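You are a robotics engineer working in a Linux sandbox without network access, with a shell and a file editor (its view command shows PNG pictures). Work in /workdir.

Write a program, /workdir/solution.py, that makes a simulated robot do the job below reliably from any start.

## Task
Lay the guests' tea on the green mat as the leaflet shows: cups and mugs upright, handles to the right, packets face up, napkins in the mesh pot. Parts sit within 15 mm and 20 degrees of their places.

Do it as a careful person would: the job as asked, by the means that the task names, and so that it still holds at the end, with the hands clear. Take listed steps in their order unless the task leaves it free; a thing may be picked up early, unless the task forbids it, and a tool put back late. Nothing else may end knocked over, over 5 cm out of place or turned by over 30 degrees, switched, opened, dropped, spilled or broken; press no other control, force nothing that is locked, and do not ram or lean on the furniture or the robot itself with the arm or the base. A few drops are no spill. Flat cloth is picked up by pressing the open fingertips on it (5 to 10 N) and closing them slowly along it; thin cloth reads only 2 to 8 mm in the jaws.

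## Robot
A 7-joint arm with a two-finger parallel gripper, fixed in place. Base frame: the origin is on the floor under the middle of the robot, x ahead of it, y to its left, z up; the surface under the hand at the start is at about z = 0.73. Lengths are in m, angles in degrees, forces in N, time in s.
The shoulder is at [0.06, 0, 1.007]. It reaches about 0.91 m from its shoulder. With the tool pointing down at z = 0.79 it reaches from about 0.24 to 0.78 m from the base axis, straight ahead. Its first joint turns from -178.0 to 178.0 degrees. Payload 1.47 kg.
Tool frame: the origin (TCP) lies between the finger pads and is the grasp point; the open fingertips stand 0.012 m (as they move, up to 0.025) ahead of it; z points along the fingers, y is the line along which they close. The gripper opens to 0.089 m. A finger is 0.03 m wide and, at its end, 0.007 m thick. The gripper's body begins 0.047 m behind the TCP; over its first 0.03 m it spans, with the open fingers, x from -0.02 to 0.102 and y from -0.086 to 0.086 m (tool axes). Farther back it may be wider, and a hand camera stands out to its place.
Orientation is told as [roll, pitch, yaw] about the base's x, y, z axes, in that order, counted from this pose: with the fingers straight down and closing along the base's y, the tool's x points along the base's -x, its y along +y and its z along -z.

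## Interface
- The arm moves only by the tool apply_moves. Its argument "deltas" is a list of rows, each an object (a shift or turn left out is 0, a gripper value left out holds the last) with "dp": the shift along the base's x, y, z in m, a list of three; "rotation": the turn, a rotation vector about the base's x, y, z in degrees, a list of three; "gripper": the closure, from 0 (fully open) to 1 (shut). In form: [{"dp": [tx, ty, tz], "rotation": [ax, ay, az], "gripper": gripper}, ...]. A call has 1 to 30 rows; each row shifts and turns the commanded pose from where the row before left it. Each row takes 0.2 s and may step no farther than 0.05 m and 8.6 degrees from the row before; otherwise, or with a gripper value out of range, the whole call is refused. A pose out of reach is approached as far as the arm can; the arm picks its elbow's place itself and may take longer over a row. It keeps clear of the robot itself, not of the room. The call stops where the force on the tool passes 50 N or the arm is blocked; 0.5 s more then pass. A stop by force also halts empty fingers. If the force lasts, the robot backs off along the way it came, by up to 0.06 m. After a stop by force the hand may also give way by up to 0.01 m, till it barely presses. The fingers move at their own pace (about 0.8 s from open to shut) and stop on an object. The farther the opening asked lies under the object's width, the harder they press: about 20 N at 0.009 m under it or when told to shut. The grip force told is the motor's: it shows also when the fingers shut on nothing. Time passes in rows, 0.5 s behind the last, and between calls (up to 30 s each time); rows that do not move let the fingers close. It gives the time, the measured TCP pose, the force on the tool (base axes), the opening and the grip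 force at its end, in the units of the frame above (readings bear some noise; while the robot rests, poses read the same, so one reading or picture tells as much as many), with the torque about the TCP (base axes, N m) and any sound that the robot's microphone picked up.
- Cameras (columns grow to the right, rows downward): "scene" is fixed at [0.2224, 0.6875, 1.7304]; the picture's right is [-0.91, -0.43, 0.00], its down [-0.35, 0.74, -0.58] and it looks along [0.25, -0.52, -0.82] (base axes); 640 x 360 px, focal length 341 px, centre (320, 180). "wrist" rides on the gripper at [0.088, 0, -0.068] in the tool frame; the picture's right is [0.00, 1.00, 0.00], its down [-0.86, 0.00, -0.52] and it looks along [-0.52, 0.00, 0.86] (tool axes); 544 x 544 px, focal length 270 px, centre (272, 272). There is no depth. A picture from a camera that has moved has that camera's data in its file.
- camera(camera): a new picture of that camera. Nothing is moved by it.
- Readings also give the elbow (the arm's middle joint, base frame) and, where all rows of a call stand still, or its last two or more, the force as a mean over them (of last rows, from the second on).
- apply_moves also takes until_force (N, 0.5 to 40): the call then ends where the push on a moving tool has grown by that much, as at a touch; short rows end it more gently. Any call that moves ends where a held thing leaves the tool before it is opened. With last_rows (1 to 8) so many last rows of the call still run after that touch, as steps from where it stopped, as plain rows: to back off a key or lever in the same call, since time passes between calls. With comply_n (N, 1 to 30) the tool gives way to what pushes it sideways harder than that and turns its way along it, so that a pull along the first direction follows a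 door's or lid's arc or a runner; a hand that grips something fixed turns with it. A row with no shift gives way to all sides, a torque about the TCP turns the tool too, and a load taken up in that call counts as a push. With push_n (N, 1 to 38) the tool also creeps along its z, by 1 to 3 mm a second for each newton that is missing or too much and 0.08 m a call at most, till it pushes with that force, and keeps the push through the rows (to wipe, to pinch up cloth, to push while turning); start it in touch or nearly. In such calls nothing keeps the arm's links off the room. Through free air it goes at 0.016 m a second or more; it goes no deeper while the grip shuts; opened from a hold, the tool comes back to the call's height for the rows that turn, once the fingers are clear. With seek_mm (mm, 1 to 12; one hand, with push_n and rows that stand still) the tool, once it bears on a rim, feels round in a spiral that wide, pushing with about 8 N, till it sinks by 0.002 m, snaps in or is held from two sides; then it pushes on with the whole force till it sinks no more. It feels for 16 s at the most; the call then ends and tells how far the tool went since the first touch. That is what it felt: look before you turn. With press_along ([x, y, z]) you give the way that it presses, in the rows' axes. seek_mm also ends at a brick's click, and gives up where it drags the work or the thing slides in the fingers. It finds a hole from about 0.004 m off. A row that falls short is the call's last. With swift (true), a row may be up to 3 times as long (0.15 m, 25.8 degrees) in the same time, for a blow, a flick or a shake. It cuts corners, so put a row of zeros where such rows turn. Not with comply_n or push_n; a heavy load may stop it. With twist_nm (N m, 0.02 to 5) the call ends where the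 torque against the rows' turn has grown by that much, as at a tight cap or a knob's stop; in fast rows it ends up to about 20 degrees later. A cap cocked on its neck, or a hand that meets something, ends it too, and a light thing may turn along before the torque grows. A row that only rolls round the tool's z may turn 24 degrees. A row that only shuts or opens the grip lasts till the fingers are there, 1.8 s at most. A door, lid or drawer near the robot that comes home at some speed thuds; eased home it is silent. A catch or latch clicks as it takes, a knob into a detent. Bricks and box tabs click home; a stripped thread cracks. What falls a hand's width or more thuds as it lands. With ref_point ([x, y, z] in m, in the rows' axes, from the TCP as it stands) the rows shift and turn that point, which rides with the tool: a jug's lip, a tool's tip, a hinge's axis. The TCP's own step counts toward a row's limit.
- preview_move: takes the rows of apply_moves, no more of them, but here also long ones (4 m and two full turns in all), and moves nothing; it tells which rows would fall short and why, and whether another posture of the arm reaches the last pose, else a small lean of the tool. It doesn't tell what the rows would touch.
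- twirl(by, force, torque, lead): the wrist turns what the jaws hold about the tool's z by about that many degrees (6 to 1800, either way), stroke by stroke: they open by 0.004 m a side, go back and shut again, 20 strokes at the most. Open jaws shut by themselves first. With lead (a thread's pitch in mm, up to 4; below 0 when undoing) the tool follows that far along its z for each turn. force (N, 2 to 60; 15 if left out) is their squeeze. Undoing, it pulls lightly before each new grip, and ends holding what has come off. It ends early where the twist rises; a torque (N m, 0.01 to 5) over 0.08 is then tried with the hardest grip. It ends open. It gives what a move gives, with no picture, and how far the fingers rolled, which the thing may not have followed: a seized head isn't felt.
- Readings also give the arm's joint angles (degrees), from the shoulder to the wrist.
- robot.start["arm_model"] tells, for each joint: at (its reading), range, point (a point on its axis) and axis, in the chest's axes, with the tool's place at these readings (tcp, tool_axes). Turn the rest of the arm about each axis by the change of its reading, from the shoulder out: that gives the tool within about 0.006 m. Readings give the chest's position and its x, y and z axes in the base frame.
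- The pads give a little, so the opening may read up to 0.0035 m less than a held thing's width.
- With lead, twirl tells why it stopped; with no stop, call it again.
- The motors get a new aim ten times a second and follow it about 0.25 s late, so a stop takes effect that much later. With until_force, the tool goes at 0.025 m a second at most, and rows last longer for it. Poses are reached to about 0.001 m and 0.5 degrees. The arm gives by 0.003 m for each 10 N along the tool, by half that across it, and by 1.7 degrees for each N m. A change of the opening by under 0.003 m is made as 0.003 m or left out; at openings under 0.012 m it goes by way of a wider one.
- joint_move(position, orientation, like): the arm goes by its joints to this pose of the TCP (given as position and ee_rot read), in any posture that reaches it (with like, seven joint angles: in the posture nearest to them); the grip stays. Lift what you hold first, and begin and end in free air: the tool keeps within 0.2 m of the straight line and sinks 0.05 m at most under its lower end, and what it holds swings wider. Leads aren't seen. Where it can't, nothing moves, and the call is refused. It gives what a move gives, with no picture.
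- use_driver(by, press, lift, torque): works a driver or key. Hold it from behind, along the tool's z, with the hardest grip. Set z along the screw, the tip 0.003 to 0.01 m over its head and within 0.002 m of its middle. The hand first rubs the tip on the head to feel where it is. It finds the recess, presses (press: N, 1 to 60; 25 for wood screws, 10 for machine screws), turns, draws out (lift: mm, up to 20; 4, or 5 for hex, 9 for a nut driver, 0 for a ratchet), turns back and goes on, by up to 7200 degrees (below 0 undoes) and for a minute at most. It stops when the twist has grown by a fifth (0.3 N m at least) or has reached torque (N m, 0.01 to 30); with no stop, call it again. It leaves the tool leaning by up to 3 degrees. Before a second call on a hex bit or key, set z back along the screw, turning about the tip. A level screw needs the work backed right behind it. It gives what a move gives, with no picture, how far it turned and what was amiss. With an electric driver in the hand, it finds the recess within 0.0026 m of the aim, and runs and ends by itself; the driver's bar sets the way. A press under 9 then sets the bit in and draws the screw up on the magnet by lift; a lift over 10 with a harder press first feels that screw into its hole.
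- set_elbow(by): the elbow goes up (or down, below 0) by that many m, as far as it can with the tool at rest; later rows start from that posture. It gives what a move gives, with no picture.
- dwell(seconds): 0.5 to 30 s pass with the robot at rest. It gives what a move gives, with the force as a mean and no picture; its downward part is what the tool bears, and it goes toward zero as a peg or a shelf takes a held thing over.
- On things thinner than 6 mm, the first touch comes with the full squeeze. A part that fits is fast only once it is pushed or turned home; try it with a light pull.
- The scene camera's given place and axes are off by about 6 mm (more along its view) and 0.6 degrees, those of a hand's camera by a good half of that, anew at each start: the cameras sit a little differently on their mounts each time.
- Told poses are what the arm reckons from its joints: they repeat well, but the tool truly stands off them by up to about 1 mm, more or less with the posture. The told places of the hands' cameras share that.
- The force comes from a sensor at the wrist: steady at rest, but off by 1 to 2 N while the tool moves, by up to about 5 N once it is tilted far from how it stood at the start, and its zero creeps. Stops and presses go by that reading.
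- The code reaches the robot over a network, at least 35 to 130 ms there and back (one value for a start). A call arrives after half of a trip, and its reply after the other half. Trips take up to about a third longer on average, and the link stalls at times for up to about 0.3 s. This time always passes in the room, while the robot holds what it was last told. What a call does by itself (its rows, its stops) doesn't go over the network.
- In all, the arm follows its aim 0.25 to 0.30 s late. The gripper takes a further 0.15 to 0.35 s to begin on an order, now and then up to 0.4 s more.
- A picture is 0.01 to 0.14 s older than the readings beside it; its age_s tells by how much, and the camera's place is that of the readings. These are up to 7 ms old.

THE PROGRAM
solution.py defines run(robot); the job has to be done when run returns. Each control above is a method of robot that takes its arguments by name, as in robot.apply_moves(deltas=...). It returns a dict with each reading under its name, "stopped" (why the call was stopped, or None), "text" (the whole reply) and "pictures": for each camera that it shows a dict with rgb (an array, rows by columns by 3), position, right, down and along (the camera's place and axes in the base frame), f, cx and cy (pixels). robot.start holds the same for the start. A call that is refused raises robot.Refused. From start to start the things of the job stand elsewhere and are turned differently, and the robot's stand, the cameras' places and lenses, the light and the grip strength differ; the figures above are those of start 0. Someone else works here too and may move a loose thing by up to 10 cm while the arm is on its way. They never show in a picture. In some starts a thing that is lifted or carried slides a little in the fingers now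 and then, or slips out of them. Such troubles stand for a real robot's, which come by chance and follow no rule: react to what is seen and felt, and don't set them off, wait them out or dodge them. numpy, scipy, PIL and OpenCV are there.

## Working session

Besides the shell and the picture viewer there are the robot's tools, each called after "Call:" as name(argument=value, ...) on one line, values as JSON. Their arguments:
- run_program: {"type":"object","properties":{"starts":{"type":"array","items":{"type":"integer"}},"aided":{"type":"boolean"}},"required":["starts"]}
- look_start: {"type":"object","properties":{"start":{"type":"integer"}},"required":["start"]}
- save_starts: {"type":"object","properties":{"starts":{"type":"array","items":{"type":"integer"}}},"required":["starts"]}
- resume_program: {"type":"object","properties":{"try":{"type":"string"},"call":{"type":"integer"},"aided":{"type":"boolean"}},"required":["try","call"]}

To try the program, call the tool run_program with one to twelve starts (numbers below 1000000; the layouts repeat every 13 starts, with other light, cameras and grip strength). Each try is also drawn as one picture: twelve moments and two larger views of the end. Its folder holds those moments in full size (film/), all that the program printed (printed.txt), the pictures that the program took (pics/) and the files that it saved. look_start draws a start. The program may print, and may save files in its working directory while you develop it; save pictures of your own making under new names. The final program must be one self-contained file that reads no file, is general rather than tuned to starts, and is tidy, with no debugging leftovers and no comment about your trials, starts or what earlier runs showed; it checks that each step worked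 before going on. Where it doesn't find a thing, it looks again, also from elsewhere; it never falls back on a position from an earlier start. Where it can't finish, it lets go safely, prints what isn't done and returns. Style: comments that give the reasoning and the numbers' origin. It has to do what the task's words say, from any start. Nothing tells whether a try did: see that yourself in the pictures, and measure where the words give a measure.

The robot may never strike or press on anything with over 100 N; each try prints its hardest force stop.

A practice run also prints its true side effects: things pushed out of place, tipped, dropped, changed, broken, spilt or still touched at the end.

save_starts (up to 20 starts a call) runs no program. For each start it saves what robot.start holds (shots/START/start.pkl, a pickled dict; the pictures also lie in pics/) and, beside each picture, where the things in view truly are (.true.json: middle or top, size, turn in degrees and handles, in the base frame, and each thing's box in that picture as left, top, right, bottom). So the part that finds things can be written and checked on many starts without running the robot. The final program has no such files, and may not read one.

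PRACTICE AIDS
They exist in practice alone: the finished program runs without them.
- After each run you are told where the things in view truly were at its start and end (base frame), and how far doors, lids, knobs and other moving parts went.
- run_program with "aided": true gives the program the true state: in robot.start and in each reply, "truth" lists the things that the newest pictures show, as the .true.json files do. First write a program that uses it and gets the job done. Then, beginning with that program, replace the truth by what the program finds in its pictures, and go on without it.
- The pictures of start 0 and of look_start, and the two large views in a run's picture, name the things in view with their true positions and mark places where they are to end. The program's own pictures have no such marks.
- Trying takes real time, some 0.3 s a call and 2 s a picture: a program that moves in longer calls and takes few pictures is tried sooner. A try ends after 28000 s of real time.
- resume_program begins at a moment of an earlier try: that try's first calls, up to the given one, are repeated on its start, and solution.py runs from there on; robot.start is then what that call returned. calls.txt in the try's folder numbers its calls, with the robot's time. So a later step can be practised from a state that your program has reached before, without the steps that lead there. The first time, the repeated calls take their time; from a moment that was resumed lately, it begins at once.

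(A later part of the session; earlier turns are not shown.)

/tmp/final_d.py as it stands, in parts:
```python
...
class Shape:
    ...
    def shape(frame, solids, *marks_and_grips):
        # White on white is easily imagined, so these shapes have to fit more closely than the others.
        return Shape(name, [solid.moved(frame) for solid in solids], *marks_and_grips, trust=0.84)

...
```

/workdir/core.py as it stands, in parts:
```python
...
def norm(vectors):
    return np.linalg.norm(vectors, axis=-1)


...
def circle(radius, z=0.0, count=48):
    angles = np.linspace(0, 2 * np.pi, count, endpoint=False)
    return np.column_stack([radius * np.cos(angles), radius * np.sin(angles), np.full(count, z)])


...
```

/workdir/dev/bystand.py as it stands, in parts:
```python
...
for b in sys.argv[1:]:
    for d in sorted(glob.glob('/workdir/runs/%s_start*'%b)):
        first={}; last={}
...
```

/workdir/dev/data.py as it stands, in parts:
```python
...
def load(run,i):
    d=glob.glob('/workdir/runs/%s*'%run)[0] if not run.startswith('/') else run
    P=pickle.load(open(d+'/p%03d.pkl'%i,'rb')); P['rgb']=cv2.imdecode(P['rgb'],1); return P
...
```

Call:
run_program(starts=[260,261,262,263,264,265,266,267,268,269,270,271])

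```text
start 260: the program ran to its end; ended at 1370 s after 698 calls; force stops 0; side effects: none; picture: runs/060_start260/film.png
truly, at the start (base frame, m): banded saucer middle [0.387, -0.179, 0.74], turned -131.0 degrees; banded cup middle [0.37, 0.491, 0.762], turned -168.0 degrees; banded mug middle [0.476, 0.503, 0.77], turned -168.0 degrees; brass spoon middle [0.465, 0.272, 0.737], turned 135.0 degrees; banded saucer middle [0.387, -0.351, 0.74], turned -64.0 degrees; banded cup middle [0.38, 0.399, 0.762], turned -177.0 degrees; banded mug middle [0.486, 0.412, 0.77], turned -177.0 degrees; brass spoon middle [0.659, 0.597, 0.733], turned 6.0 degrees; orange snack packet middle [0.544, -0.282, 0.741], turned -96.0 degrees; purple snack packet middle [0.594, -0.363, 0.741], turned 91.0 degrees; blue snack packet middle [0.558, -0.185, 0.741], turned -82.0 degrees; small mesh pot middle [0.747, 0.397, 0.774], turned 27.0 degrees; napkin bundle middle [0.753, -0.231, 0.739], turned 0.0 degrees; cup tray middle [0.432, 0.452, 0.738], turned -84.0 degrees; spoon rest middle [0.611, 0.479, 0.735], turned -90.0 degrees; red brittle carton middle [0.445, 0.643, 0.738], turned 2.0 degrees
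truly, at the end (base frame, m): banded saucer middle [0.4, 0.223, 0.744], turned -160.0 degrees; banded cup middle [0.398, 0.212, 0.766], turned -97.0 degrees; banded mug middle [0.56, 0.237, 0.77], turned -90.0 degrees; brass spoon middle [0.397, -0.093, 0.737], turned 0.0 degrees; banded saucer middle [0.403, -0.019, 0.744], turned -33.0 degrees; banded cup middle [0.403, -0.031, 0.766], turned -88.0 degrees; banded mug middle [0.561, -0.082, 0.77], turned -92.0 degrees; brass spoon middle [0.398, 0.152, 0.737], turned 0.0 degrees; orange snack packet middle [0.56, 0.16, 0.745], turned -90.0 degrees; purple snack packet middle [0.56, 0.084, 0.745], turned -90.0 degrees; blue snack packet middle [0.559, 0.01, 0.745], turned -90.0 degrees; small mesh pot middle [0.431, 0.086, 0.778], turned 57.0 degrees; napkin bundle middle [0.431, 0.086, 0.796], turned -89.0 degrees; green tea mat middle [0.477, 0.085, 0.732], turned -90.0 degrees; tea setting leaflet middle [0.77, 0.083, 0.863], turned -95.0 degrees; cup tray middle [0.432, 0.452, 0.738], turned -84.0 degrees
truly, parts that move: yellow mailer right inner wall turns from 90 (shut) to 0 (open) degrees: 0 at the start, 0 to 0 on the way, 0 at the end

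start 261: the program ran to its end; ended at 1437 s after 745 calls; force stops 0; side effects: none; picture: runs/060_start261/film.png
truly, at the start (base frame, m): banded saucer middle [0.327, -0.25, 0.74], turned 180.0 degrees; banded cup middle [0.308, 0.443, 0.762], turned -172.0 degrees; banded mug middle [0.415, 0.446, 0.77], turned -172.0 degrees; brass spoon middle [0.784, 0.28, 0.733], turned 166.0 degrees; banded saucer middle [0.32, -0.4, 0.74], turned 152.0 degrees; banded cup middle [0.311, 0.351, 0.762], turned 179.0 degrees; banded mug middle [0.418, 0.354, 0.77], turned 179.0 degrees; brass spoon middle [0.39, 0.183, 0.737], turned 85.0 degrees; orange snack packet middle [0.492, -0.308, 0.741], turned -88.0 degrees; purple snack packet middle [0.491, -0.41, 0.741], turned -90.0 degrees; blue snack packet middle [0.504, -0.223, 0.741], turned -89.0 degrees; small mesh pot middle [0.579, 0.309, 0.774], turned 166.0 degrees; napkin bundle middle [0.628, -0.34, 0.739], turned -13.0 degrees; green tea mat middle [0.427, 0.035, 0.732], turned -90.0 degrees; tea setting leaflet middle [0.736, 0.016, 0.863], turned -98.0 degrees; cup tray middle [0.368, 0.399, 0.738], turned -88.0 degrees
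truly, at the end (base frame, m): banded saucer middle [0.351, 0.174, 0.744], turned 150.0 degrees; banded cup middle [0.351, 0.16, 0.766], turned -89.0 degrees; banded mug middle [0.512, 0.186, 0.77], turned -89.0 degrees; brass spoon middle [0.349, 0.101, 0.737], turned 0.0 degrees; banded saucer middle [0.353, -0.072, 0.744], turned -175.0 degrees; banded cup middle [0.354, -0.084, 0.766], turned -87.0 degrees; banded mug middle [0.513, -0.132, 0.77], turned -88.0 degrees; brass spoon middle [0.352, -0.144, 0.737], turned 0.0 degrees; orange snack packet middle [0.509, 0.109, 0.745], turned -90.0 degrees; purple snack packet middle [0.51, 0.034, 0.745], turned -89.0 degrees; blue snack packet middle [0.51, -0.041, 0.745], turned -90.0 degrees; small mesh pot middle [0.383, 0.034, 0.778], turned 166.0 degrees; napkin bundle middle [0.383, 0.033, 0.796], turned -90.0 degrees; green tea mat middle [0.427, 0.035, 0.732], turned -90.0 degrees; tea setting leaflet middle [0.736, 0.016, 0.863], turned -98.0 degrees; cup tray middle [0.368, 0.399, 0.738], turned -88.0 degrees
truly, parts that move: yellow mailer right inner wall turns from 90 (shut) to 0 (open) degrees: 0 at the start, 0 to 0 on the way, 0 at the end; yellow mailer right front ear turns from 90 (shut) to 0 (open) degrees: -0 at the start, -0 to -0 on the way, -0 at the end

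start 262: the program ran to its end; ended at 1292 s after 654 calls; force stops 0; side effects: none; picture: runs/060_start262/film.png
truly, at the start (base frame, m): banded saucer middle [0.324, -0.21, 0.74], turned 168.0 degrees; banded cup middle [0.316, 0.457, 0.762], turned -174.0 degrees; banded mug middle [0.423, 0.457, 0.77], turned -174.0 degrees; brass spoon middle [0.528, 0.197, 0.737], turned 160.0 degrees; banded saucer middle [0.326, -0.366, 0.74], turned 60.0 degrees; banded cup middle [0.316, 0.365, 0.762], turned 177.0 degrees; banded mug middle [0.423, 0.365, 0.77], turned 177.0 degrees; brass spoon middle [0.729, 0.415, 0.736], turned -177.0 degrees; orange snack packet middle [0.477, -0.267, 0.741], turned -90.0 degrees; purple snack packet middle [0.502, -0.355, 0.741], turned -100.0 degrees; blue snack packet middle [0.504, -0.175, 0.741], turned -87.0 degrees; small mesh pot middle [0.559, 0.371, 0.774], turned 173.0 degrees; napkin bundle middle [0.694, -0.246, 0.739], turned 32.0 degrees; green tea mat middle [0.427, 0.085, 0.732], turned -90.0 degrees; tea setting leaflet middle [0.716, 0.125, 0.863], turned -91.0 degrees
truly, at the end (base frame, m): banded saucer middle [0.351, 0.227, 0.744], turned 137.0 degrees; banded cup middle [0.351, 0.214, 0.766], turned -87.0 degrees; banded mug middle [0.512, 0.238, 0.77], turned -91.0 degrees; brass spoon middle [0.351, -0.094, 0.737], turned -1.0 degrees; banded saucer middle [0.351, -0.021, 0.744], turned 104.0 degrees; banded cup middle [0.35, -0.033, 0.766], turned -92.0 degrees; banded mug middle [0.511, -0.08, 0.77], turned -91.0 degrees; brass spoon middle [0.349, 0.153, 0.737], turned 0.0 degrees; orange snack packet middle [0.51, 0.158, 0.745], turned -90.0 degrees; purple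 snack packet middle [0.509, 0.085, 0.745], turned -91.0 degrees; blue snack packet middle [0.509, 0.009, 0.745], turned -90.0 degrees; small mesh pot middle [0.382, 0.084, 0.778], turned 172.0 degrees; napkin bundle middle [0.38, 0.084, 0.796], turned 90.0 degrees; green tea mat middle [0.427, 0.085, 0.732], turned -90.0 degrees; tea setting leaflet middle [0.716, 0.125, 0.863], turned -91.0 degrees; cup tray middle [0.374, 0.411, 0.738], turned -90.0 degrees
truly, parts that move: yellow mailer right inner wall turns from 90 (shut) to 0 (open) degrees: 0 at the start, 0 to 0 on the way, 0 at the end

start 263: the program ran to its end; ended at 1239 s after 634 calls; force stops 0; side effects: none; picture: runs/060_start263/film.png
truly, at the start (base frame, m): banded saucer middle [0.345, -0.268, 0.74], turned -121.0 degrees; banded cup middle [0.32, 0.4, 0.762], turned -169.0 degrees; banded mug middle [0.427, 0.408, 0.77], turned -169.0 degrees; brass spoon middle [0.666, 0.346, 0.733], turned -115.0 degrees; banded saucer middle [0.314, -0.433, 0.74], turned 41.0 degrees; banded cup middle [0.327, 0.308, 0.762], turned -178.0 degrees; banded mug middle [0.434, 0.317, 0.77], turned -178.0 degrees; brass spoon middle [0.499, 0.116, 0.737], turned -126.0 degrees; orange snack packet middle [0.506, -0.366, 0.741], turned -88.0 degrees; purple snack packet middle [0.483, -0.451, 0.741], turned -84.0 degrees; blue snack packet middle [0.499, -0.289, 0.741], turned -89.0 degrees; small mesh pot middle [0.573, 0.278, 0.774], turned -176.0 degrees; napkin bundle middle [0.662, -0.337, 0.739], turned -26.0 degrees; green tea mat middle [0.427, -0.015, 0.732], turned -90.0 degrees; tea setting leaflet middle [0.702, 0.003, 0.863], turned -90.0 degrees
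truly, at the end (base frame, m): banded saucer middle [0.349, 0.123, 0.744], turned -151.0 degrees; banded cup middle [0.348, 0.112, 0.766], turned -90.0 degrees; banded mug middle [0.51, 0.139, 0.77], turned -91.0 degrees; brass spoon middle [0.348, 0.053, 0.737], turned 1.0 degrees; banded saucer middle [0.351, -0.121, 0.744], turned 72.0 degrees; banded cup middle [0.351, -0.132, 0.766], turned -88.0 degrees; banded mug middle [0.511, -0.18, 0.77], turned -91.0 degrees; brass spoon middle [0.35, -0.193, 0.737], turned 0.0 degrees; orange snack packet middle [0.509, 0.06, 0.745], turned -89.0 degrees; purple snack packet middle [0.509, -0.016, 0.745], turned -89.0 degrees; blue snack packet middle [0.51, -0.091, 0.745], turned -90.0 degrees; small mesh pot middle [0.383, -0.015, 0.778], turned -176.0 degrees; napkin bundle middle [0.382, -0.017, 0.796], turned -90.0 degrees; green tea mat middle [0.427, -0.015, 0.732], turned -90.0 degrees; tea setting leaflet middle [0.702, 0.003, 0.863], turned -90.0 degrees
truly, parts that move: yellow mailer right inner wall turns from 90 (shut) to 0 (open) degrees: 0 at the start, 0 to 0 on the way, 0 at the end; yellow mailer right front ear turns from 90 (shut) to 0 (open) degrees: -0 at the start, -0 to -0 on the way, -0 at the end

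start 264: the program ran to its end; ended at 1299 s after 684 calls; force stops 0; side effects: none; picture: runs/060_start264/film.png
truly, at the start (base frame, m): banded saucer middle [0.34, -0.147, 0.74], turned 180.0 degrees; banded cup middle [0.317, 0.515, 0.762], turned -172.0 degrees; banded mug middle [0.424, 0.518, 0.77], turned -172.0 degrees; brass spoon middle [0.475, 0.236, 0.737], turned -160.0 degrees; banded saucer middle [0.346, -0.291, 0.74], turned -128.0 degrees; banded cup middle [0.32, 0.423, 0.762], turned 179.0 degrees; banded mug middle [0.427, 0.426, 0.77], turned 179.0 degrees; brass spoon middle [0.397, 0.307, 0.737], turned 178.0 degrees; orange snack packet middle [0.507, -0.209, 0.741], turned -92.0 degrees; purple snack packet middle [0.522, -0.315, 0.741], turned -90.0 degrees; blue snack packet middle [0.504, -0.123, 0.741], turned -89.0 degrees; small mesh pot middle [0.766, 0.422, 0.774], turned 92.0 degrees; napkin bundle middle [0.722, -0.177, 0.739], turned 27.0 degrees
truly, at the end (base frame, m): banded saucer middle [0.352, 0.274, 0.744], turned 135.0 degrees; banded cup middle [0.35, 0.262, 0.766], turned -88.0 degrees; banded mug middle [0.509, 0.288, 0.77], turned -94.0 degrees; brass spoon middle [0.35, -0.044, 0.737], turned 0.0 degrees; banded saucer middle [0.352, 0.028, 0.744], turned -127.0 degrees; banded cup middle [0.352, 0.017, 0.766], turned -88.0 degrees; banded mug middle [0.512, -0.03, 0.77], turned -90.0 degrees; brass spoon middle [0.347, 0.203, 0.737], turned 0.0 degrees; orange snack packet middle [0.51, 0.21, 0.745], turned -90.0 degrees; purple snack packet middle [0.51, 0.135, 0.745], turned -90.0 degrees; blue snack packet middle [0.511, 0.06, 0.745], turned -90.0 degrees; small mesh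 pot middle [0.382, 0.132, 0.778], turned 32.0 degrees; napkin bundle middle [0.38, 0.131, 0.796], turned 90.0 degrees; green tea mat middle [0.427, 0.135, 0.732], turned -90.0 degrees; tea setting leaflet middle [0.719, 0.125, 0.863], turned -93.0 degrees; cup tray middle [0.376, 0.471, 0.738], turned -88.0 degrees

start 265: the program ran to its end; ended at 1292 s after 676 calls; force stops 0; side effects: none; picture: runs/060_start265/film.png
truly, at the start (base frame, m): banded saucer middle [0.328, -0.231, 0.74], turned -111.0 degrees; banded cup middle [0.326, 0.446, 0.762], turned 178.0 degrees; banded mug middle [0.432, 0.431, 0.77], turned 178.0 degrees; brass spoon middle [0.76, 0.398, 0.733], turned -108.0 degrees; banded saucer middle [0.311, -0.386, 0.74], turned -180.0 degrees; banded cup middle [0.313, 0.354, 0.762], turned 169.0 degrees; banded mug middle [0.419, 0.34, 0.77], turned 169.0 degrees; brass spoon middle [0.554, 0.223, 0.737], turned -150.0 degrees; orange snack packet middle [0.485, -0.305, 0.741], turned -86.0 degrees; purple snack packet middle [0.49, -0.407, 0.741], turned -96.0 degrees; blue snack packet middle [0.504, -0.223, 0.741], turned -89.0 degrees; small mesh pot middle [0.573, 0.319, 0.774], turned -178.0 degrees; napkin bundle middle [0.679, -0.321, 0.739], turned -24.0 degrees; green tea mat middle [0.427, 0.035, 0.732], turned -90.0 degrees; tea setting leaflet middle [0.737, 0.013, 0.863], turned -96.0 degrees
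truly, at the end (base frame, m): banded saucer middle [0.351, 0.175, 0.744], turned -141.0 degrees; banded cup middle [0.352, 0.164, 0.766], turned -88.0 degrees; banded mug middle [0.511, 0.188, 0.77], turned -92.0 degrees; brass spoon middle [0.349, 0.103, 0.737], turned 0.0 degrees; banded saucer middle [0.353, -0.071, 0.744], turned 180.0 degrees; banded cup middle [0.354, -0.081, 0.766], turned -88.0 degrees; banded mug middle [0.513, -0.13, 0.77], turned -91.0 degrees; brass spoon middle [0.35, -0.143, 0.737], turned 0.0 degrees; orange snack packet middle [0.509, 0.11, 0.745], turned -90.0 degrees; purple snack packet middle [0.509, 0.036, 0.745], turned -90.0 degrees; blue snack packet middle [0.511, -0.04, 0.745], turned -90.0 degrees; small mesh pot middle [0.383, 0.036, 0.778], turned -178.0 degrees; napkin bundle middle [0.381, 0.035, 0.796], turned 90.0 degrees; green tea mat middle [0.427, 0.035, 0.732], turned -90.0 degrees; tea setting leaflet middle [0.737, 0.013, 0.863], turned -96.0 degrees; cup tray middle [0.377, 0.392, 0.738], turned -98.0 degrees
truly, parts that move: yellow mailer right inner wall turns from 90 (shut) to 0 (open) degrees: 0 at the start, 0 to 0 on the way, 0 at the end; yellow mailer right front ear turns from 90 (shut) to 0 (open) degrees: -0 at the start, -0 to -0 on the way, -0 at the end

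start 266: the program ran to its end; ended at 1738 s after 858 calls; force stops 0; side effects: none; picture: runs/060_start266/film.png
truly, at the start (base frame, m): banded saucer middle [0.438, -0.217, 0.74], turned -180.0 degrees; banded cup middle [0.404, 0.462, 0.762], turned -174.0 degrees; banded mug middle [0.511, 0.462, 0.77], turned -174.0 degrees; brass spoon middle [0.448, 0.567, 0.733], turned -173.0 degrees; banded saucer middle [0.445, -0.36, 0.74], turned 101.0 degrees; banded cup middle [0.404, 0.369, 0.762], turned 177.0 degrees; banded mug middle [0.512, 0.37, 0.77], turned 177.0 degrees; brass spoon middle [0.862, 0.335, 0.733], turned -124.0 degrees; orange snack packet middle [0.61, -0.261, 0.741], turned -80.0 degrees; purple snack packet middle [0.589, -0.362, 0.741], turned -85.0 degrees; blue snack packet middle [0.599, -0.173, 0.741], turned -89.0 degrees; small mesh pot middle [0.69, 0.375, 0.774], turned -171.0 degrees; napkin bundle middle [0.767, -0.249, 0.739], turned 11.0 degrees; cup tray middle [0.462, 0.416, 0.738], turned -90.0 degrees; green tea mat middle [0.527, 0.085, 0.732], turned -90.0 degrees; spoon rest middle [0.661, 0.479, 0.735], turned -90.0 degrees
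truly, at the end (base frame, m): banded saucer middle [0.452, 0.226, 0.744], turned -120.0 degrees; banded cup middle [0.452, 0.214, 0.766], turned -89.0 degrees; banded mug middle [0.612, 0.237, 0.77], turned -89.0 degrees; brass spoon middle [0.447, 0.153, 0.737], turned 0.0 degrees; banded saucer middle [0.451, -0.018, 0.744], turned 130.0 degrees; banded cup middle [0.451, -0.03, 0.766], turned -86.0 degrees; banded mug middle [0.609, -0.079, 0.77], turned -96.0 degrees; brass spoon middle [0.447, -0.094, 0.737], turned 0.0 degrees; orange snack packet middle [0.61, 0.159, 0.745], turned -90.0 degrees; purple snack packet middle [0.609, 0.084, 0.745], turned -90.0 degrees; blue snack packet middle [0.608, 0.009, 0.745], turned -90.0 degrees; small mesh pot middle [0.482, 0.084, 0.778], turned -171.0 degrees; napkin bundle middle [0.479, 0.082, 0.796], turned -90.0 degrees; green tea mat middle [0.527, 0.085, 0.732], turned -90.0 degrees; tea setting leaflet middle [0.807, 0.044, 0.863], turned -89.0 degrees; cup tray middle [0.462, 0.416, 0.738], turned -89.0 degrees
truly, parts that move: yellow mailer right inner wall turns from 90 (shut) to 0 (open) degrees: 0 at the start, 0 to 0 on the way, 0 at the end; yellow mailer right wall top turns from 90 (shut) to 0 (open) degrees: 0 at the start, 0 to 0 on the way, 0 at the end; yellow mailer right front ear turns from 90 (shut) to 0 (open) degrees: -0 at the start, -0 to -0 on the way, -0 at the end

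start 267: the program ran to its end; ended at 1383 s after 707 calls; force stops 0; side effects: none; picture: runs/060_start267/film.png
truly, at the start (base frame, m): banded saucer middle [0.348, -0.269, 0.74], turned 65.0 degrees; banded cup middle [0.328, 0.454, 0.762], turned -174.0 degrees; banded mug middle [0.435, 0.454, 0.77], turned -174.0 degrees; brass spoon middle [0.551, 0.362, 0.744], turned -83.0 degrees; banded saucer middle [0.384, -0.421, 0.74], turned 73.0 degrees; banded cup middle [0.328, 0.362, 0.762], turned 177.0 degrees; banded mug middle [0.435, 0.362, 0.77], turned 177.0 degrees; brass spoon middle [0.597, 0.518, 0.733], turned -39.0 degrees; orange snack packet middle [0.492, -0.308, 0.741], turned -88.0 degrees; purple snack packet middle [0.611, -0.413, 0.741], turned -90.0 degrees; blue snack packet middle [0.51, -0.223, 0.741], turned -88.0 degrees; small mesh pot middle [0.716, 0.319, 0.774], turned -17.0 degrees; napkin bundle middle [0.723, -0.279, 0.739], turned -28.0 degrees; green tea mat middle [0.427, 0.035, 0.732], turned -90.0 degrees
truly, at the end (base frame, m): banded saucer middle [0.352, 0.175, 0.744], turned 110.0 degrees; banded cup middle [0.352, 0.162, 0.766], turned -88.0 degrees; banded mug middle [0.511, 0.188, 0.77], turned -89.0 degrees; brass spoon middle [0.35, -0.143, 0.737], turned 0.0 degrees; banded saucer middle [0.351, -0.068, 0.744], turned 103.0 degrees; banded cup middle [0.351, -0.08, 0.766], turned -91.0 degrees; banded mug middle [0.512, -0.129, 0.77], turned -88.0 degrees; brass spoon middle [0.35, 0.103, 0.737], turned 0.0 degrees; orange snack packet middle [0.51, 0.11, 0.745], turned -90.0 degrees; purple snack packet middle [0.509, 0.035, 0.745], turned -90.0 degrees; blue snack packet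 middle [0.509, -0.04, 0.745], turned -90.0 degrees; small mesh pot middle [0.381, 0.036, 0.778], turned -47.0 degrees; napkin bundle middle [0.379, 0.035, 0.796], turned -90.0 degrees; green tea mat middle [0.427, 0.035, 0.732], turned -90.0 degrees; tea setting leaflet middle [0.727, 0.026, 0.863], turned -92.0 degrees
truly, parts that move: yellow mailer right inner wall turns from 90 (shut) to 0 (open) degrees: 0 at the start, 0 to 0 on the way, 0 at the end; yellow mailer right front ear turns from 90 (shut) to 0 (open) degrees: -0 at the start, -0 to -0 on the way, -0 at the end

start 268: the program ran to its end; ended at 1312 s after 667 calls; force stops 0; side effects: none; picture: runs/060_start268/film.png
truly, at the start (base frame, m): banded saucer middle [0.359, -0.165, 0.74], turned 178.0 degrees; banded cup middle [0.377, 0.474, 0.762], turned 180.0 degrees; banded mug middle [0.484, 0.463, 0.77], turned 180.0 degrees; banded saucer middle [0.379, -0.323, 0.74], turned -63.0 degrees; banded cup middle [0.367, 0.383, 0.762], turned 171.0 degrees; banded mug middle [0.474, 0.372, 0.77], turned 171.0 degrees; orange snack packet middle [0.539, -0.261, 0.741], turned -92.0 degrees; purple snack packet middle [0.574, -0.362, 0.741], turned -86.0 degrees; blue snack packet middle [0.541, -0.183, 0.741], turned -89.0 degrees; small mesh pot middle [0.749, 0.396, 0.774], turned 77.0 degrees; napkin bundle middle [0.707, -0.237, 0.739], turned -24.0 degrees; green tea mat middle [0.477, 0.085, 0.732], turned -90.0 degrees; tea setting leaflet middle [0.781, 0.062, 0.863], turned -94.0 degrees
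truly, at the end (base frame, m): banded saucer middle [0.401, 0.225, 0.744], turned 133.0 degrees; banded cup middle [0.401, 0.214, 0.766], turned -88.0 degrees; banded mug middle [0.561, 0.237, 0.77], turned -91.0 degrees; brass spoon middle [0.399, -0.094, 0.737], turned 0.0 degrees; banded saucer middle [0.401, -0.022, 0.744], turned -63.0 degrees; banded cup middle [0.402, -0.033, 0.766], turned -85.0 degrees; banded mug middle [0.562, -0.081, 0.77], turned -89.0 degrees; brass spoon middle [0.396, 0.152, 0.737], turned 0.0 degrees; orange snack packet middle [0.56, 0.16, 0.745], turned -91.0 degrees; purple snack packet middle [0.56, 0.085, 0.745], turned -91.0 degrees; blue snack packet middle [0.56, 0.01, 0.745], turned -90.0 degrees; small mesh pot middle [0.432, 0.086, 0.778], turned 92.0 degrees; napkin bundle middle [0.427, 0.086, 0.796], turned -90.0 degrees; green tea mat middle [0.477, 0.085, 0.732], turned -90.0 degrees; tea setting leaflet middle [0.781, 0.062, 0.863], turned -94.0 degrees; cup tray middle [0.43, 0.423, 0.738], turned -96.0 degrees
truly, parts that move: yellow mailer right front ear turns from 90 (shut) to 0 (open) degrees: -0 at the start, -0 to -0 on the way, -0 at the end; yellow mailer right back ear turns from 90 (shut) to 0 (open) degrees: 0 at the start, 0 to 0 on the way, 0 at the end; yellow mailer right lid wing turns from 90 (shut) to 0 (open) degrees: 0 at the start, 0 to 0 on the way, 0 at the end; yellow mailer right inner wall turns from 90 (shut) to 0 (open) degrees: 0 at the start, 0 to 0 on the way, 0 at the end

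start 269: the program ran to its end; ended at 1351 s after 705 calls; force stops 0; side effects: none; picture: runs/060_start269/film.png
truly, at the start (base frame, m): banded saucer middle [0.488, 0.082, 0.74], turned 143.0 degrees; banded cup middle [-0.034, 0.57, 0.762], turned -135.0 degrees; banded mug middle [0.049, 0.637, 0.77], turned -135.0 degrees; brass spoon middle [0.316, 0.773, 0.733], turned -65.0 degrees; banded saucer middle [0.595, -0.027, 0.74], turned -139.0 degrees; banded cup middle [0.023, 0.498, 0.762], turned -144.0 degrees; banded mug middle [0.107, 0.565, 0.77], turned -144.0 degrees; brass spoon middle [0.218, 0.441, 0.737], turned 38.0 degrees; orange snack packet middle [0.654, 0.142, 0.741], turned -41.0 degrees; purple snack packet middle [0.726, 0.077, 0.741], turned -44.0 degrees; blue snack packet middle [0.58, 0.181, 0.741], turned -43.0 degrees; small mesh pot middle [0.255, 0.614, 0.774], turned -139.0 degrees; napkin bundle middle [0.754, 0.225, 0.739], turned 43.0 degrees; green tea mat middle [0.348, 0.327, 0.732], turned -45.0 degrees; tea setting leaflet middle [0.552, 0.527, 0.863], turned -42.0 degrees
truly, at the end (base frame, m): banded saucer middle [0.195, 0.373, 0.744], turned -158.0 degrees; banded cup middle [0.202, 0.365, 0.766], turned -48.0 degrees; banded mug middle [0.3, 0.495, 0.77], turned -43.0 degrees; brass spoon middle [0.245, 0.32, 0.737], turned 45.0 degrees; banded saucer middle [0.37, 0.197, 0.744], turned -125.0 degrees; banded cup middle [0.377, 0.188, 0.766], turned -47.0 degrees; banded mug middle [0.525, 0.27, 0.77], turned -47.0 degrees; brass spoon middle [0.418, 0.147, 0.737], turned 46.0 degrees; orange snack packet middle [0.354, 0.438, 0.745], turned -45.0 degrees; purple snack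 packet middle [0.406, 0.385, 0.745], turned -45.0 degrees; blue snack packet middle [0.459, 0.332, 0.745], turned -45.0 degrees; small mesh pot middle [0.317, 0.295, 0.778], turned -138.0 degrees; napkin bundle middle [0.317, 0.294, 0.796], turned 135.0 degrees; green tea mat middle [0.348, 0.327, 0.732], turned -45.0 degrees; tea setting leaflet middle [0.552, 0.527, 0.863], turned -42.0 degrees
truly, parts that move: yellow mailer right inner wall turns from 90 (shut) to 0 (open) degrees: 0 at the start, 0 to 0 on the way, 0 at the end

start 270: the program ran to its end; ended at 1345 s after 697 calls; force stops 0; side effects: none; picture: runs/060_start270/film.png
truly, at the start (base frame, m): banded saucer middle [0.313, -0.208, 0.74], turned -81.0 degrees; banded cup middle [0.313, 0.44, 0.762], turned -171.0 degrees; banded mug middle [0.42, 0.445, 0.77], turned -171.0 degrees; brass spoon middle [0.512, 0.162, 0.737], turned -109.0 degrees; banded saucer middle [0.341, -0.377, 0.74], turned 56.0 degrees; banded cup middle [0.317, 0.348, 0.762], turned 180.0 degrees; banded mug middle [0.424, 0.353, 0.77], turned 180.0 degrees; brass spoon middle [0.658, 0.506, 0.733], turned -21.0 degrees; orange snack packet middle [0.495, -0.311, 0.741], turned -91.0 degrees; purple snack packet middle [0.548, -0.413, 0.741], turned -89.0 degrees; blue snack packet middle [0.482, -0.23, 0.741], turned -84.0 degrees; small mesh pot middle [0.556, 0.31, 0.774], turned -178.0 degrees; napkin bundle middle [0.597, -0.267, 0.739], turned 1.0 degrees; cup tray middle [0.373, 0.397, 0.738], turned -87.0 degrees; spoon rest middle [0.561, 0.429, 0.735], turned -90.0 degrees; red brittle carton middle [0.395, 0.593, 0.738], turned 2.0 degrees
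truly, at the end (base frame, m): banded saucer middle [0.352, 0.174, 0.744], turned -51.0 degrees; banded cup middle [0.351, 0.164, 0.766], turned -92.0 degrees; banded mug middle [0.511, 0.189, 0.77], turned -88.0 degrees; brass spoon middle [0.35, -0.143, 0.737], turned 0.0 degrees; banded saucer middle [0.353, -0.071, 0.744], turned 56.0 degrees; banded cup middle [0.353, -0.082, 0.766], turned -90.0 degrees; banded mug middle [0.513, -0.13, 0.77], turned -88.0 degrees; brass spoon middle [0.349, 0.103, 0.737], turned 1.0 degrees; orange snack packet middle [0.508, 0.109, 0.745], turned -88.0 degrees; purple snack packet middle [0.509, 0.036, 0.745], turned -90.0 degrees; blue snack packet middle [0.509, -0.039, 0.745], turned -90.0 degrees; small mesh pot middle [0.381, 0.035, 0.778], turned -179.0 degrees; napkin bundle middle [0.38, 0.035, 0.796], turned -89.0 degrees; green tea mat middle [0.427, 0.035, 0.732], turned -90.0 degrees; tea setting leaflet middle [0.729, 0.039, 0.863], turned -93.0 degrees; cup tray middle [0.373, 0.397, 0.738], turned -87.0 degrees
truly, parts that move: yellow mailer right inner wall turns from 90 (shut) to 0 (open) degrees: 0 at the start, 0 to 0 on the way, 0 at the end; yellow mailer right front ear turns from 90 (shut) to 0 (open) degrees: -0 at the start, -0 to -0 on the way, -0 at the end; yellow mailer right lid wing turns from 90 (shut) to 0 (open) degrees: 0 at the start, 0 to 0 on the way, 0 at the end

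start 271: the program ran to its end; ended at 1284 s after 643 calls; force stops 0; side effects: none; picture: runs/060_start271/film.png
truly, at the start (base frame, m): banded saucer middle [0.309, -0.305, 0.741], turned 39.0 degrees; banded cup middle [0.321, 0.318, 0.762], turned -177.0 degrees; banded mug middle [0.428, 0.312, 0.77], turned -177.0 degrees; brass spoon middle [0.561, 0.414, 0.743], turned 73.0 degrees; banded saucer middle [0.34, -0.463, 0.74], turned 171.0 degrees; banded cup middle [0.316, 0.226, 0.762], turned 174.0 degrees; banded mug middle [0.423, 0.22, 0.77], turned 174.0 degrees; brass spoon middle [0.743, 0.285, 0.733], turned -125.0 degrees; orange snack packet middle [0.48, -0.406, 0.741], turned -93.0 degrees; purple snack packet middle [0.497, -0.503, 0.741], turned -98.0 degrees; blue snack packet middle [0.504, -0.323, 0.741], turned -89.0 degrees; small mesh pot middle [0.559, 0.225, 0.774], turned 179.0 degrees; napkin bundle middle [0.623, -0.404, 0.739], turned 15.0 degrees; green tea mat middle [0.427, -0.065, 0.732], turned -90.0 degrees
truly, at the end (base frame, m): banded saucer middle [0.351, 0.075, 0.744], turned 99.0 degrees; banded cup middle [0.351, 0.064, 0.766], turned -90.0 degrees; banded mug middle [0.513, 0.089, 0.77], turned -84.0 degrees; brass spoon middle [0.35, 0.003, 0.737], turned 0.0 degrees; banded saucer middle [0.351, -0.171, 0.744], turned -158.0 degrees; banded cup middle [0.351, -0.181, 0.766], turned -88.0 degrees; banded mug middle [0.511, -0.228, 0.77], turned -92.0 degrees; brass spoon middle [0.348, -0.243, 0.737], turned 0.0 degrees; orange snack packet middle [0.51, 0.01, 0.745], turned -91.0 degrees; purple snack packet middle [0.51, -0.065, 0.745], turned -89.0 degrees; blue snack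 packet middle [0.51, -0.14, 0.745], turned -90.0 degrees; small mesh pot middle [0.382, -0.065, 0.778], turned 180.0 degrees; napkin bundle middle [0.382, -0.066, 0.796], turned 90.0 degrees; green tea mat middle [0.427, -0.065, 0.732], turned -90.0 degrees; tea setting leaflet middle [0.731, -0.063, 0.863], turned -95.0 degrees; cup tray middle [0.376, 0.269, 0.738], turned -93.0 degrees
truly, parts that move: yellow mailer right inner wall turns from 90 (shut) to 0 (open) degrees: 0 at the start, 0 to 0 on the way, 0 at the end
```

```bash
cd /workdir && cmp solution.py /tmp/final_d.py && cmp solution.py runs/060_start260/solution.py && echo "same program" && cat runs/060_*/printed.txt | head; cat > /tmp/fl.py <<'E'
import sys,glob,cv2,numpy as np
ims=[]
for d in sorted(glob.glob('/workdir/runs/%s_start*'%sys.argv[1])):
    fs=sorted(glob.glob(d+'/film/*.png')); a,b=cv2.imread(fs[0]),cv2.imread(fs[-1])
    h,w=a.shape[:2]; pair=[]
    for im,t in((a,'first'),(b,'last')):
        c=np.clip(im[int(.25*h):,int(.12*w):int(.72*w)]*(95/im.mean()),0,255).astype(np.uint8); c=cv2.resize(c,(330,232))
        cv2.putText(c,d[-3:]+' '+t,(3,14),0,.5,(0,255,255),1); pair.append(c)
    ims.append(np.hstack(pair))
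ims+=[0*ims[0]]*(-len(ims)%3)
cv2.imwrite('/workdir/view/fl.png',np.vstack([np.hstack(ims[i:i+3]) for i in range(0,len(ims),3)]))
E
python3 /tmp/fl.py 060
```

```text
same program
```

View /workdir/view/fl.png

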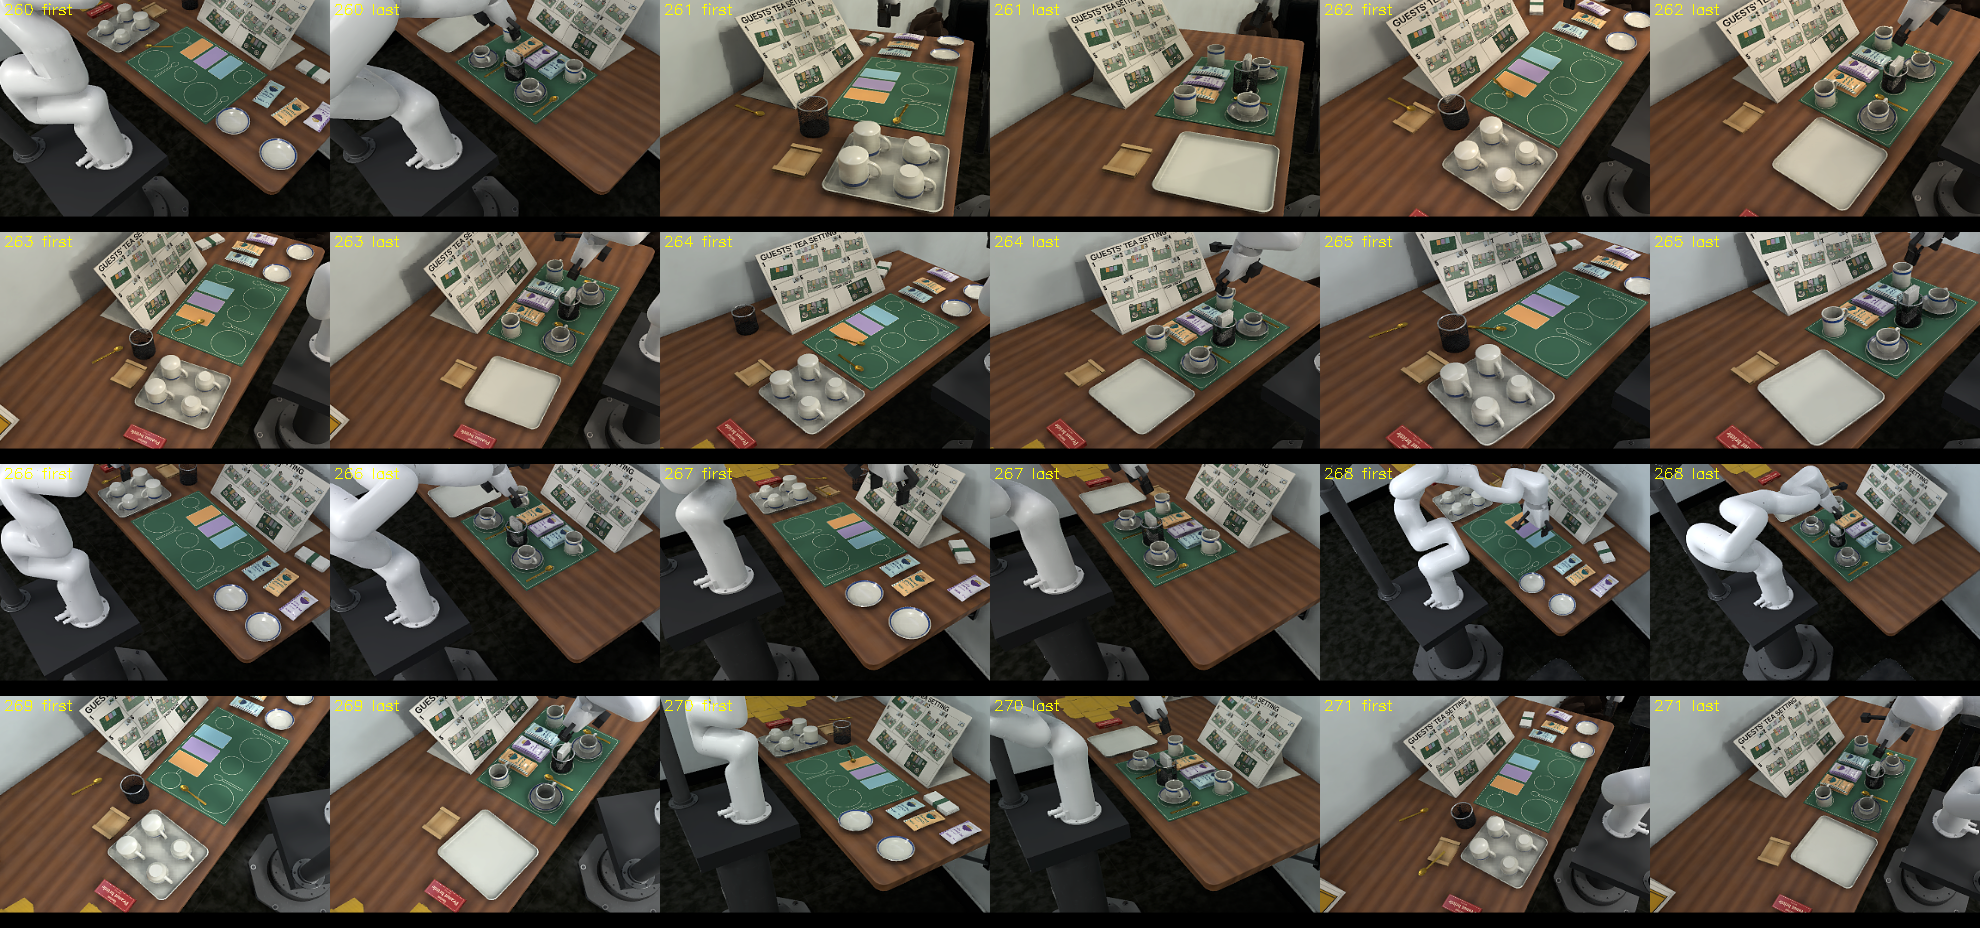

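```bash
cd /workdir && cat runs/060_start268/pics/$(ls runs/060_start268/pics | grep json | sed -n 3p) | head -c 600; echo; cat > /tmp/rest.py <<'E'
import sys,glob,json,cv2,numpy as np
R={260:(.611,.479),266:(.661,.479),267:(.572,.363),268:(.639,.398),270:(.561,.429)}
cols=[]
for n,(x,y) in R.items():
    g=np.linspace(.12,-.12,300); X,Y=np.meshgrid(x+g,y+g,indexing='ij'); P=np.stack([X,Y,0*X+.738],-1); got=[]
    fs=sorted(glob.glob('/workdir/runs/060_start%d/pics/*wrist.png'%n))
    for k,f in enumerate(fs):
        c=json.load(open(f[:-3]+'json')); c=c.get('camera',c) if isinstance(c.get('camera'),dict) else c
        M=np.array([c['right'],c['down'],c['along']]); L=(P-c['position'])@M.T
        px=(L[...,:2]*c['f']/np.maximum(L[...,2:],1e-3)+(c['cx'],c['cy'])).astype(np.float32); m=px[150,150]
        d=np.array(c['position'])-P[150,150]
        if 25<m[0]<519 and 25<m[1]<330 and d[2]/np.linalg.norm(d)>.6:
            im=cv2.remap(cv2.imread(f),px,None,cv2.INTER_LINEAR); cv2.circle(im,(150,150),int(.05/.24*300),(255,255,0),1); cv2.drawMarker(im,(150,150),(255,255,0))
            cv2.putText(im,'%d pic %d/%d'%(n,k,len(fs)),(3,14),0,.5,(0,255,255),1); got.append(im)
    cols.append(np.vstack([got[0],got[-2],got[-1]]))
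cv2.imwrite('/workdir/view/s.png',np.hstack(cols))
E
python3 /tmp/rest.py
```

```text
{"position": [0.4819, 0.1204, 1.1316], "right": [0.0017, -1.0, 0.0037], "down": [-0.9652, -0.0007, 0.2615], "along": [-0.2615, -0.004, -0.9652], "f": 270.5, "cx": 272.0, "cy": 272.0, "age_s": 0.049}
```

View /workdir/view/s.png

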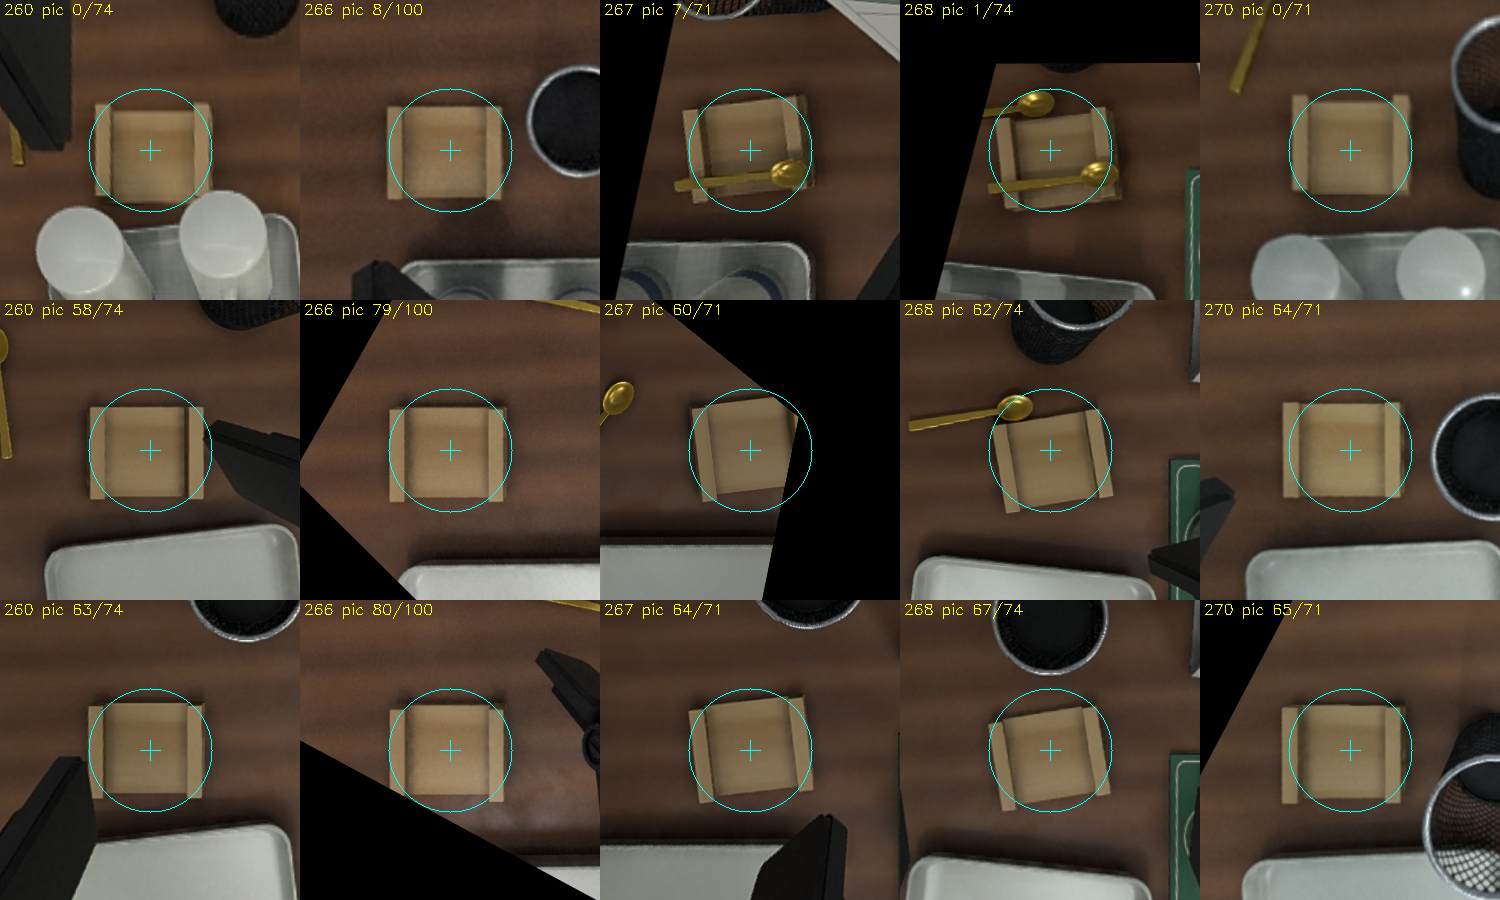

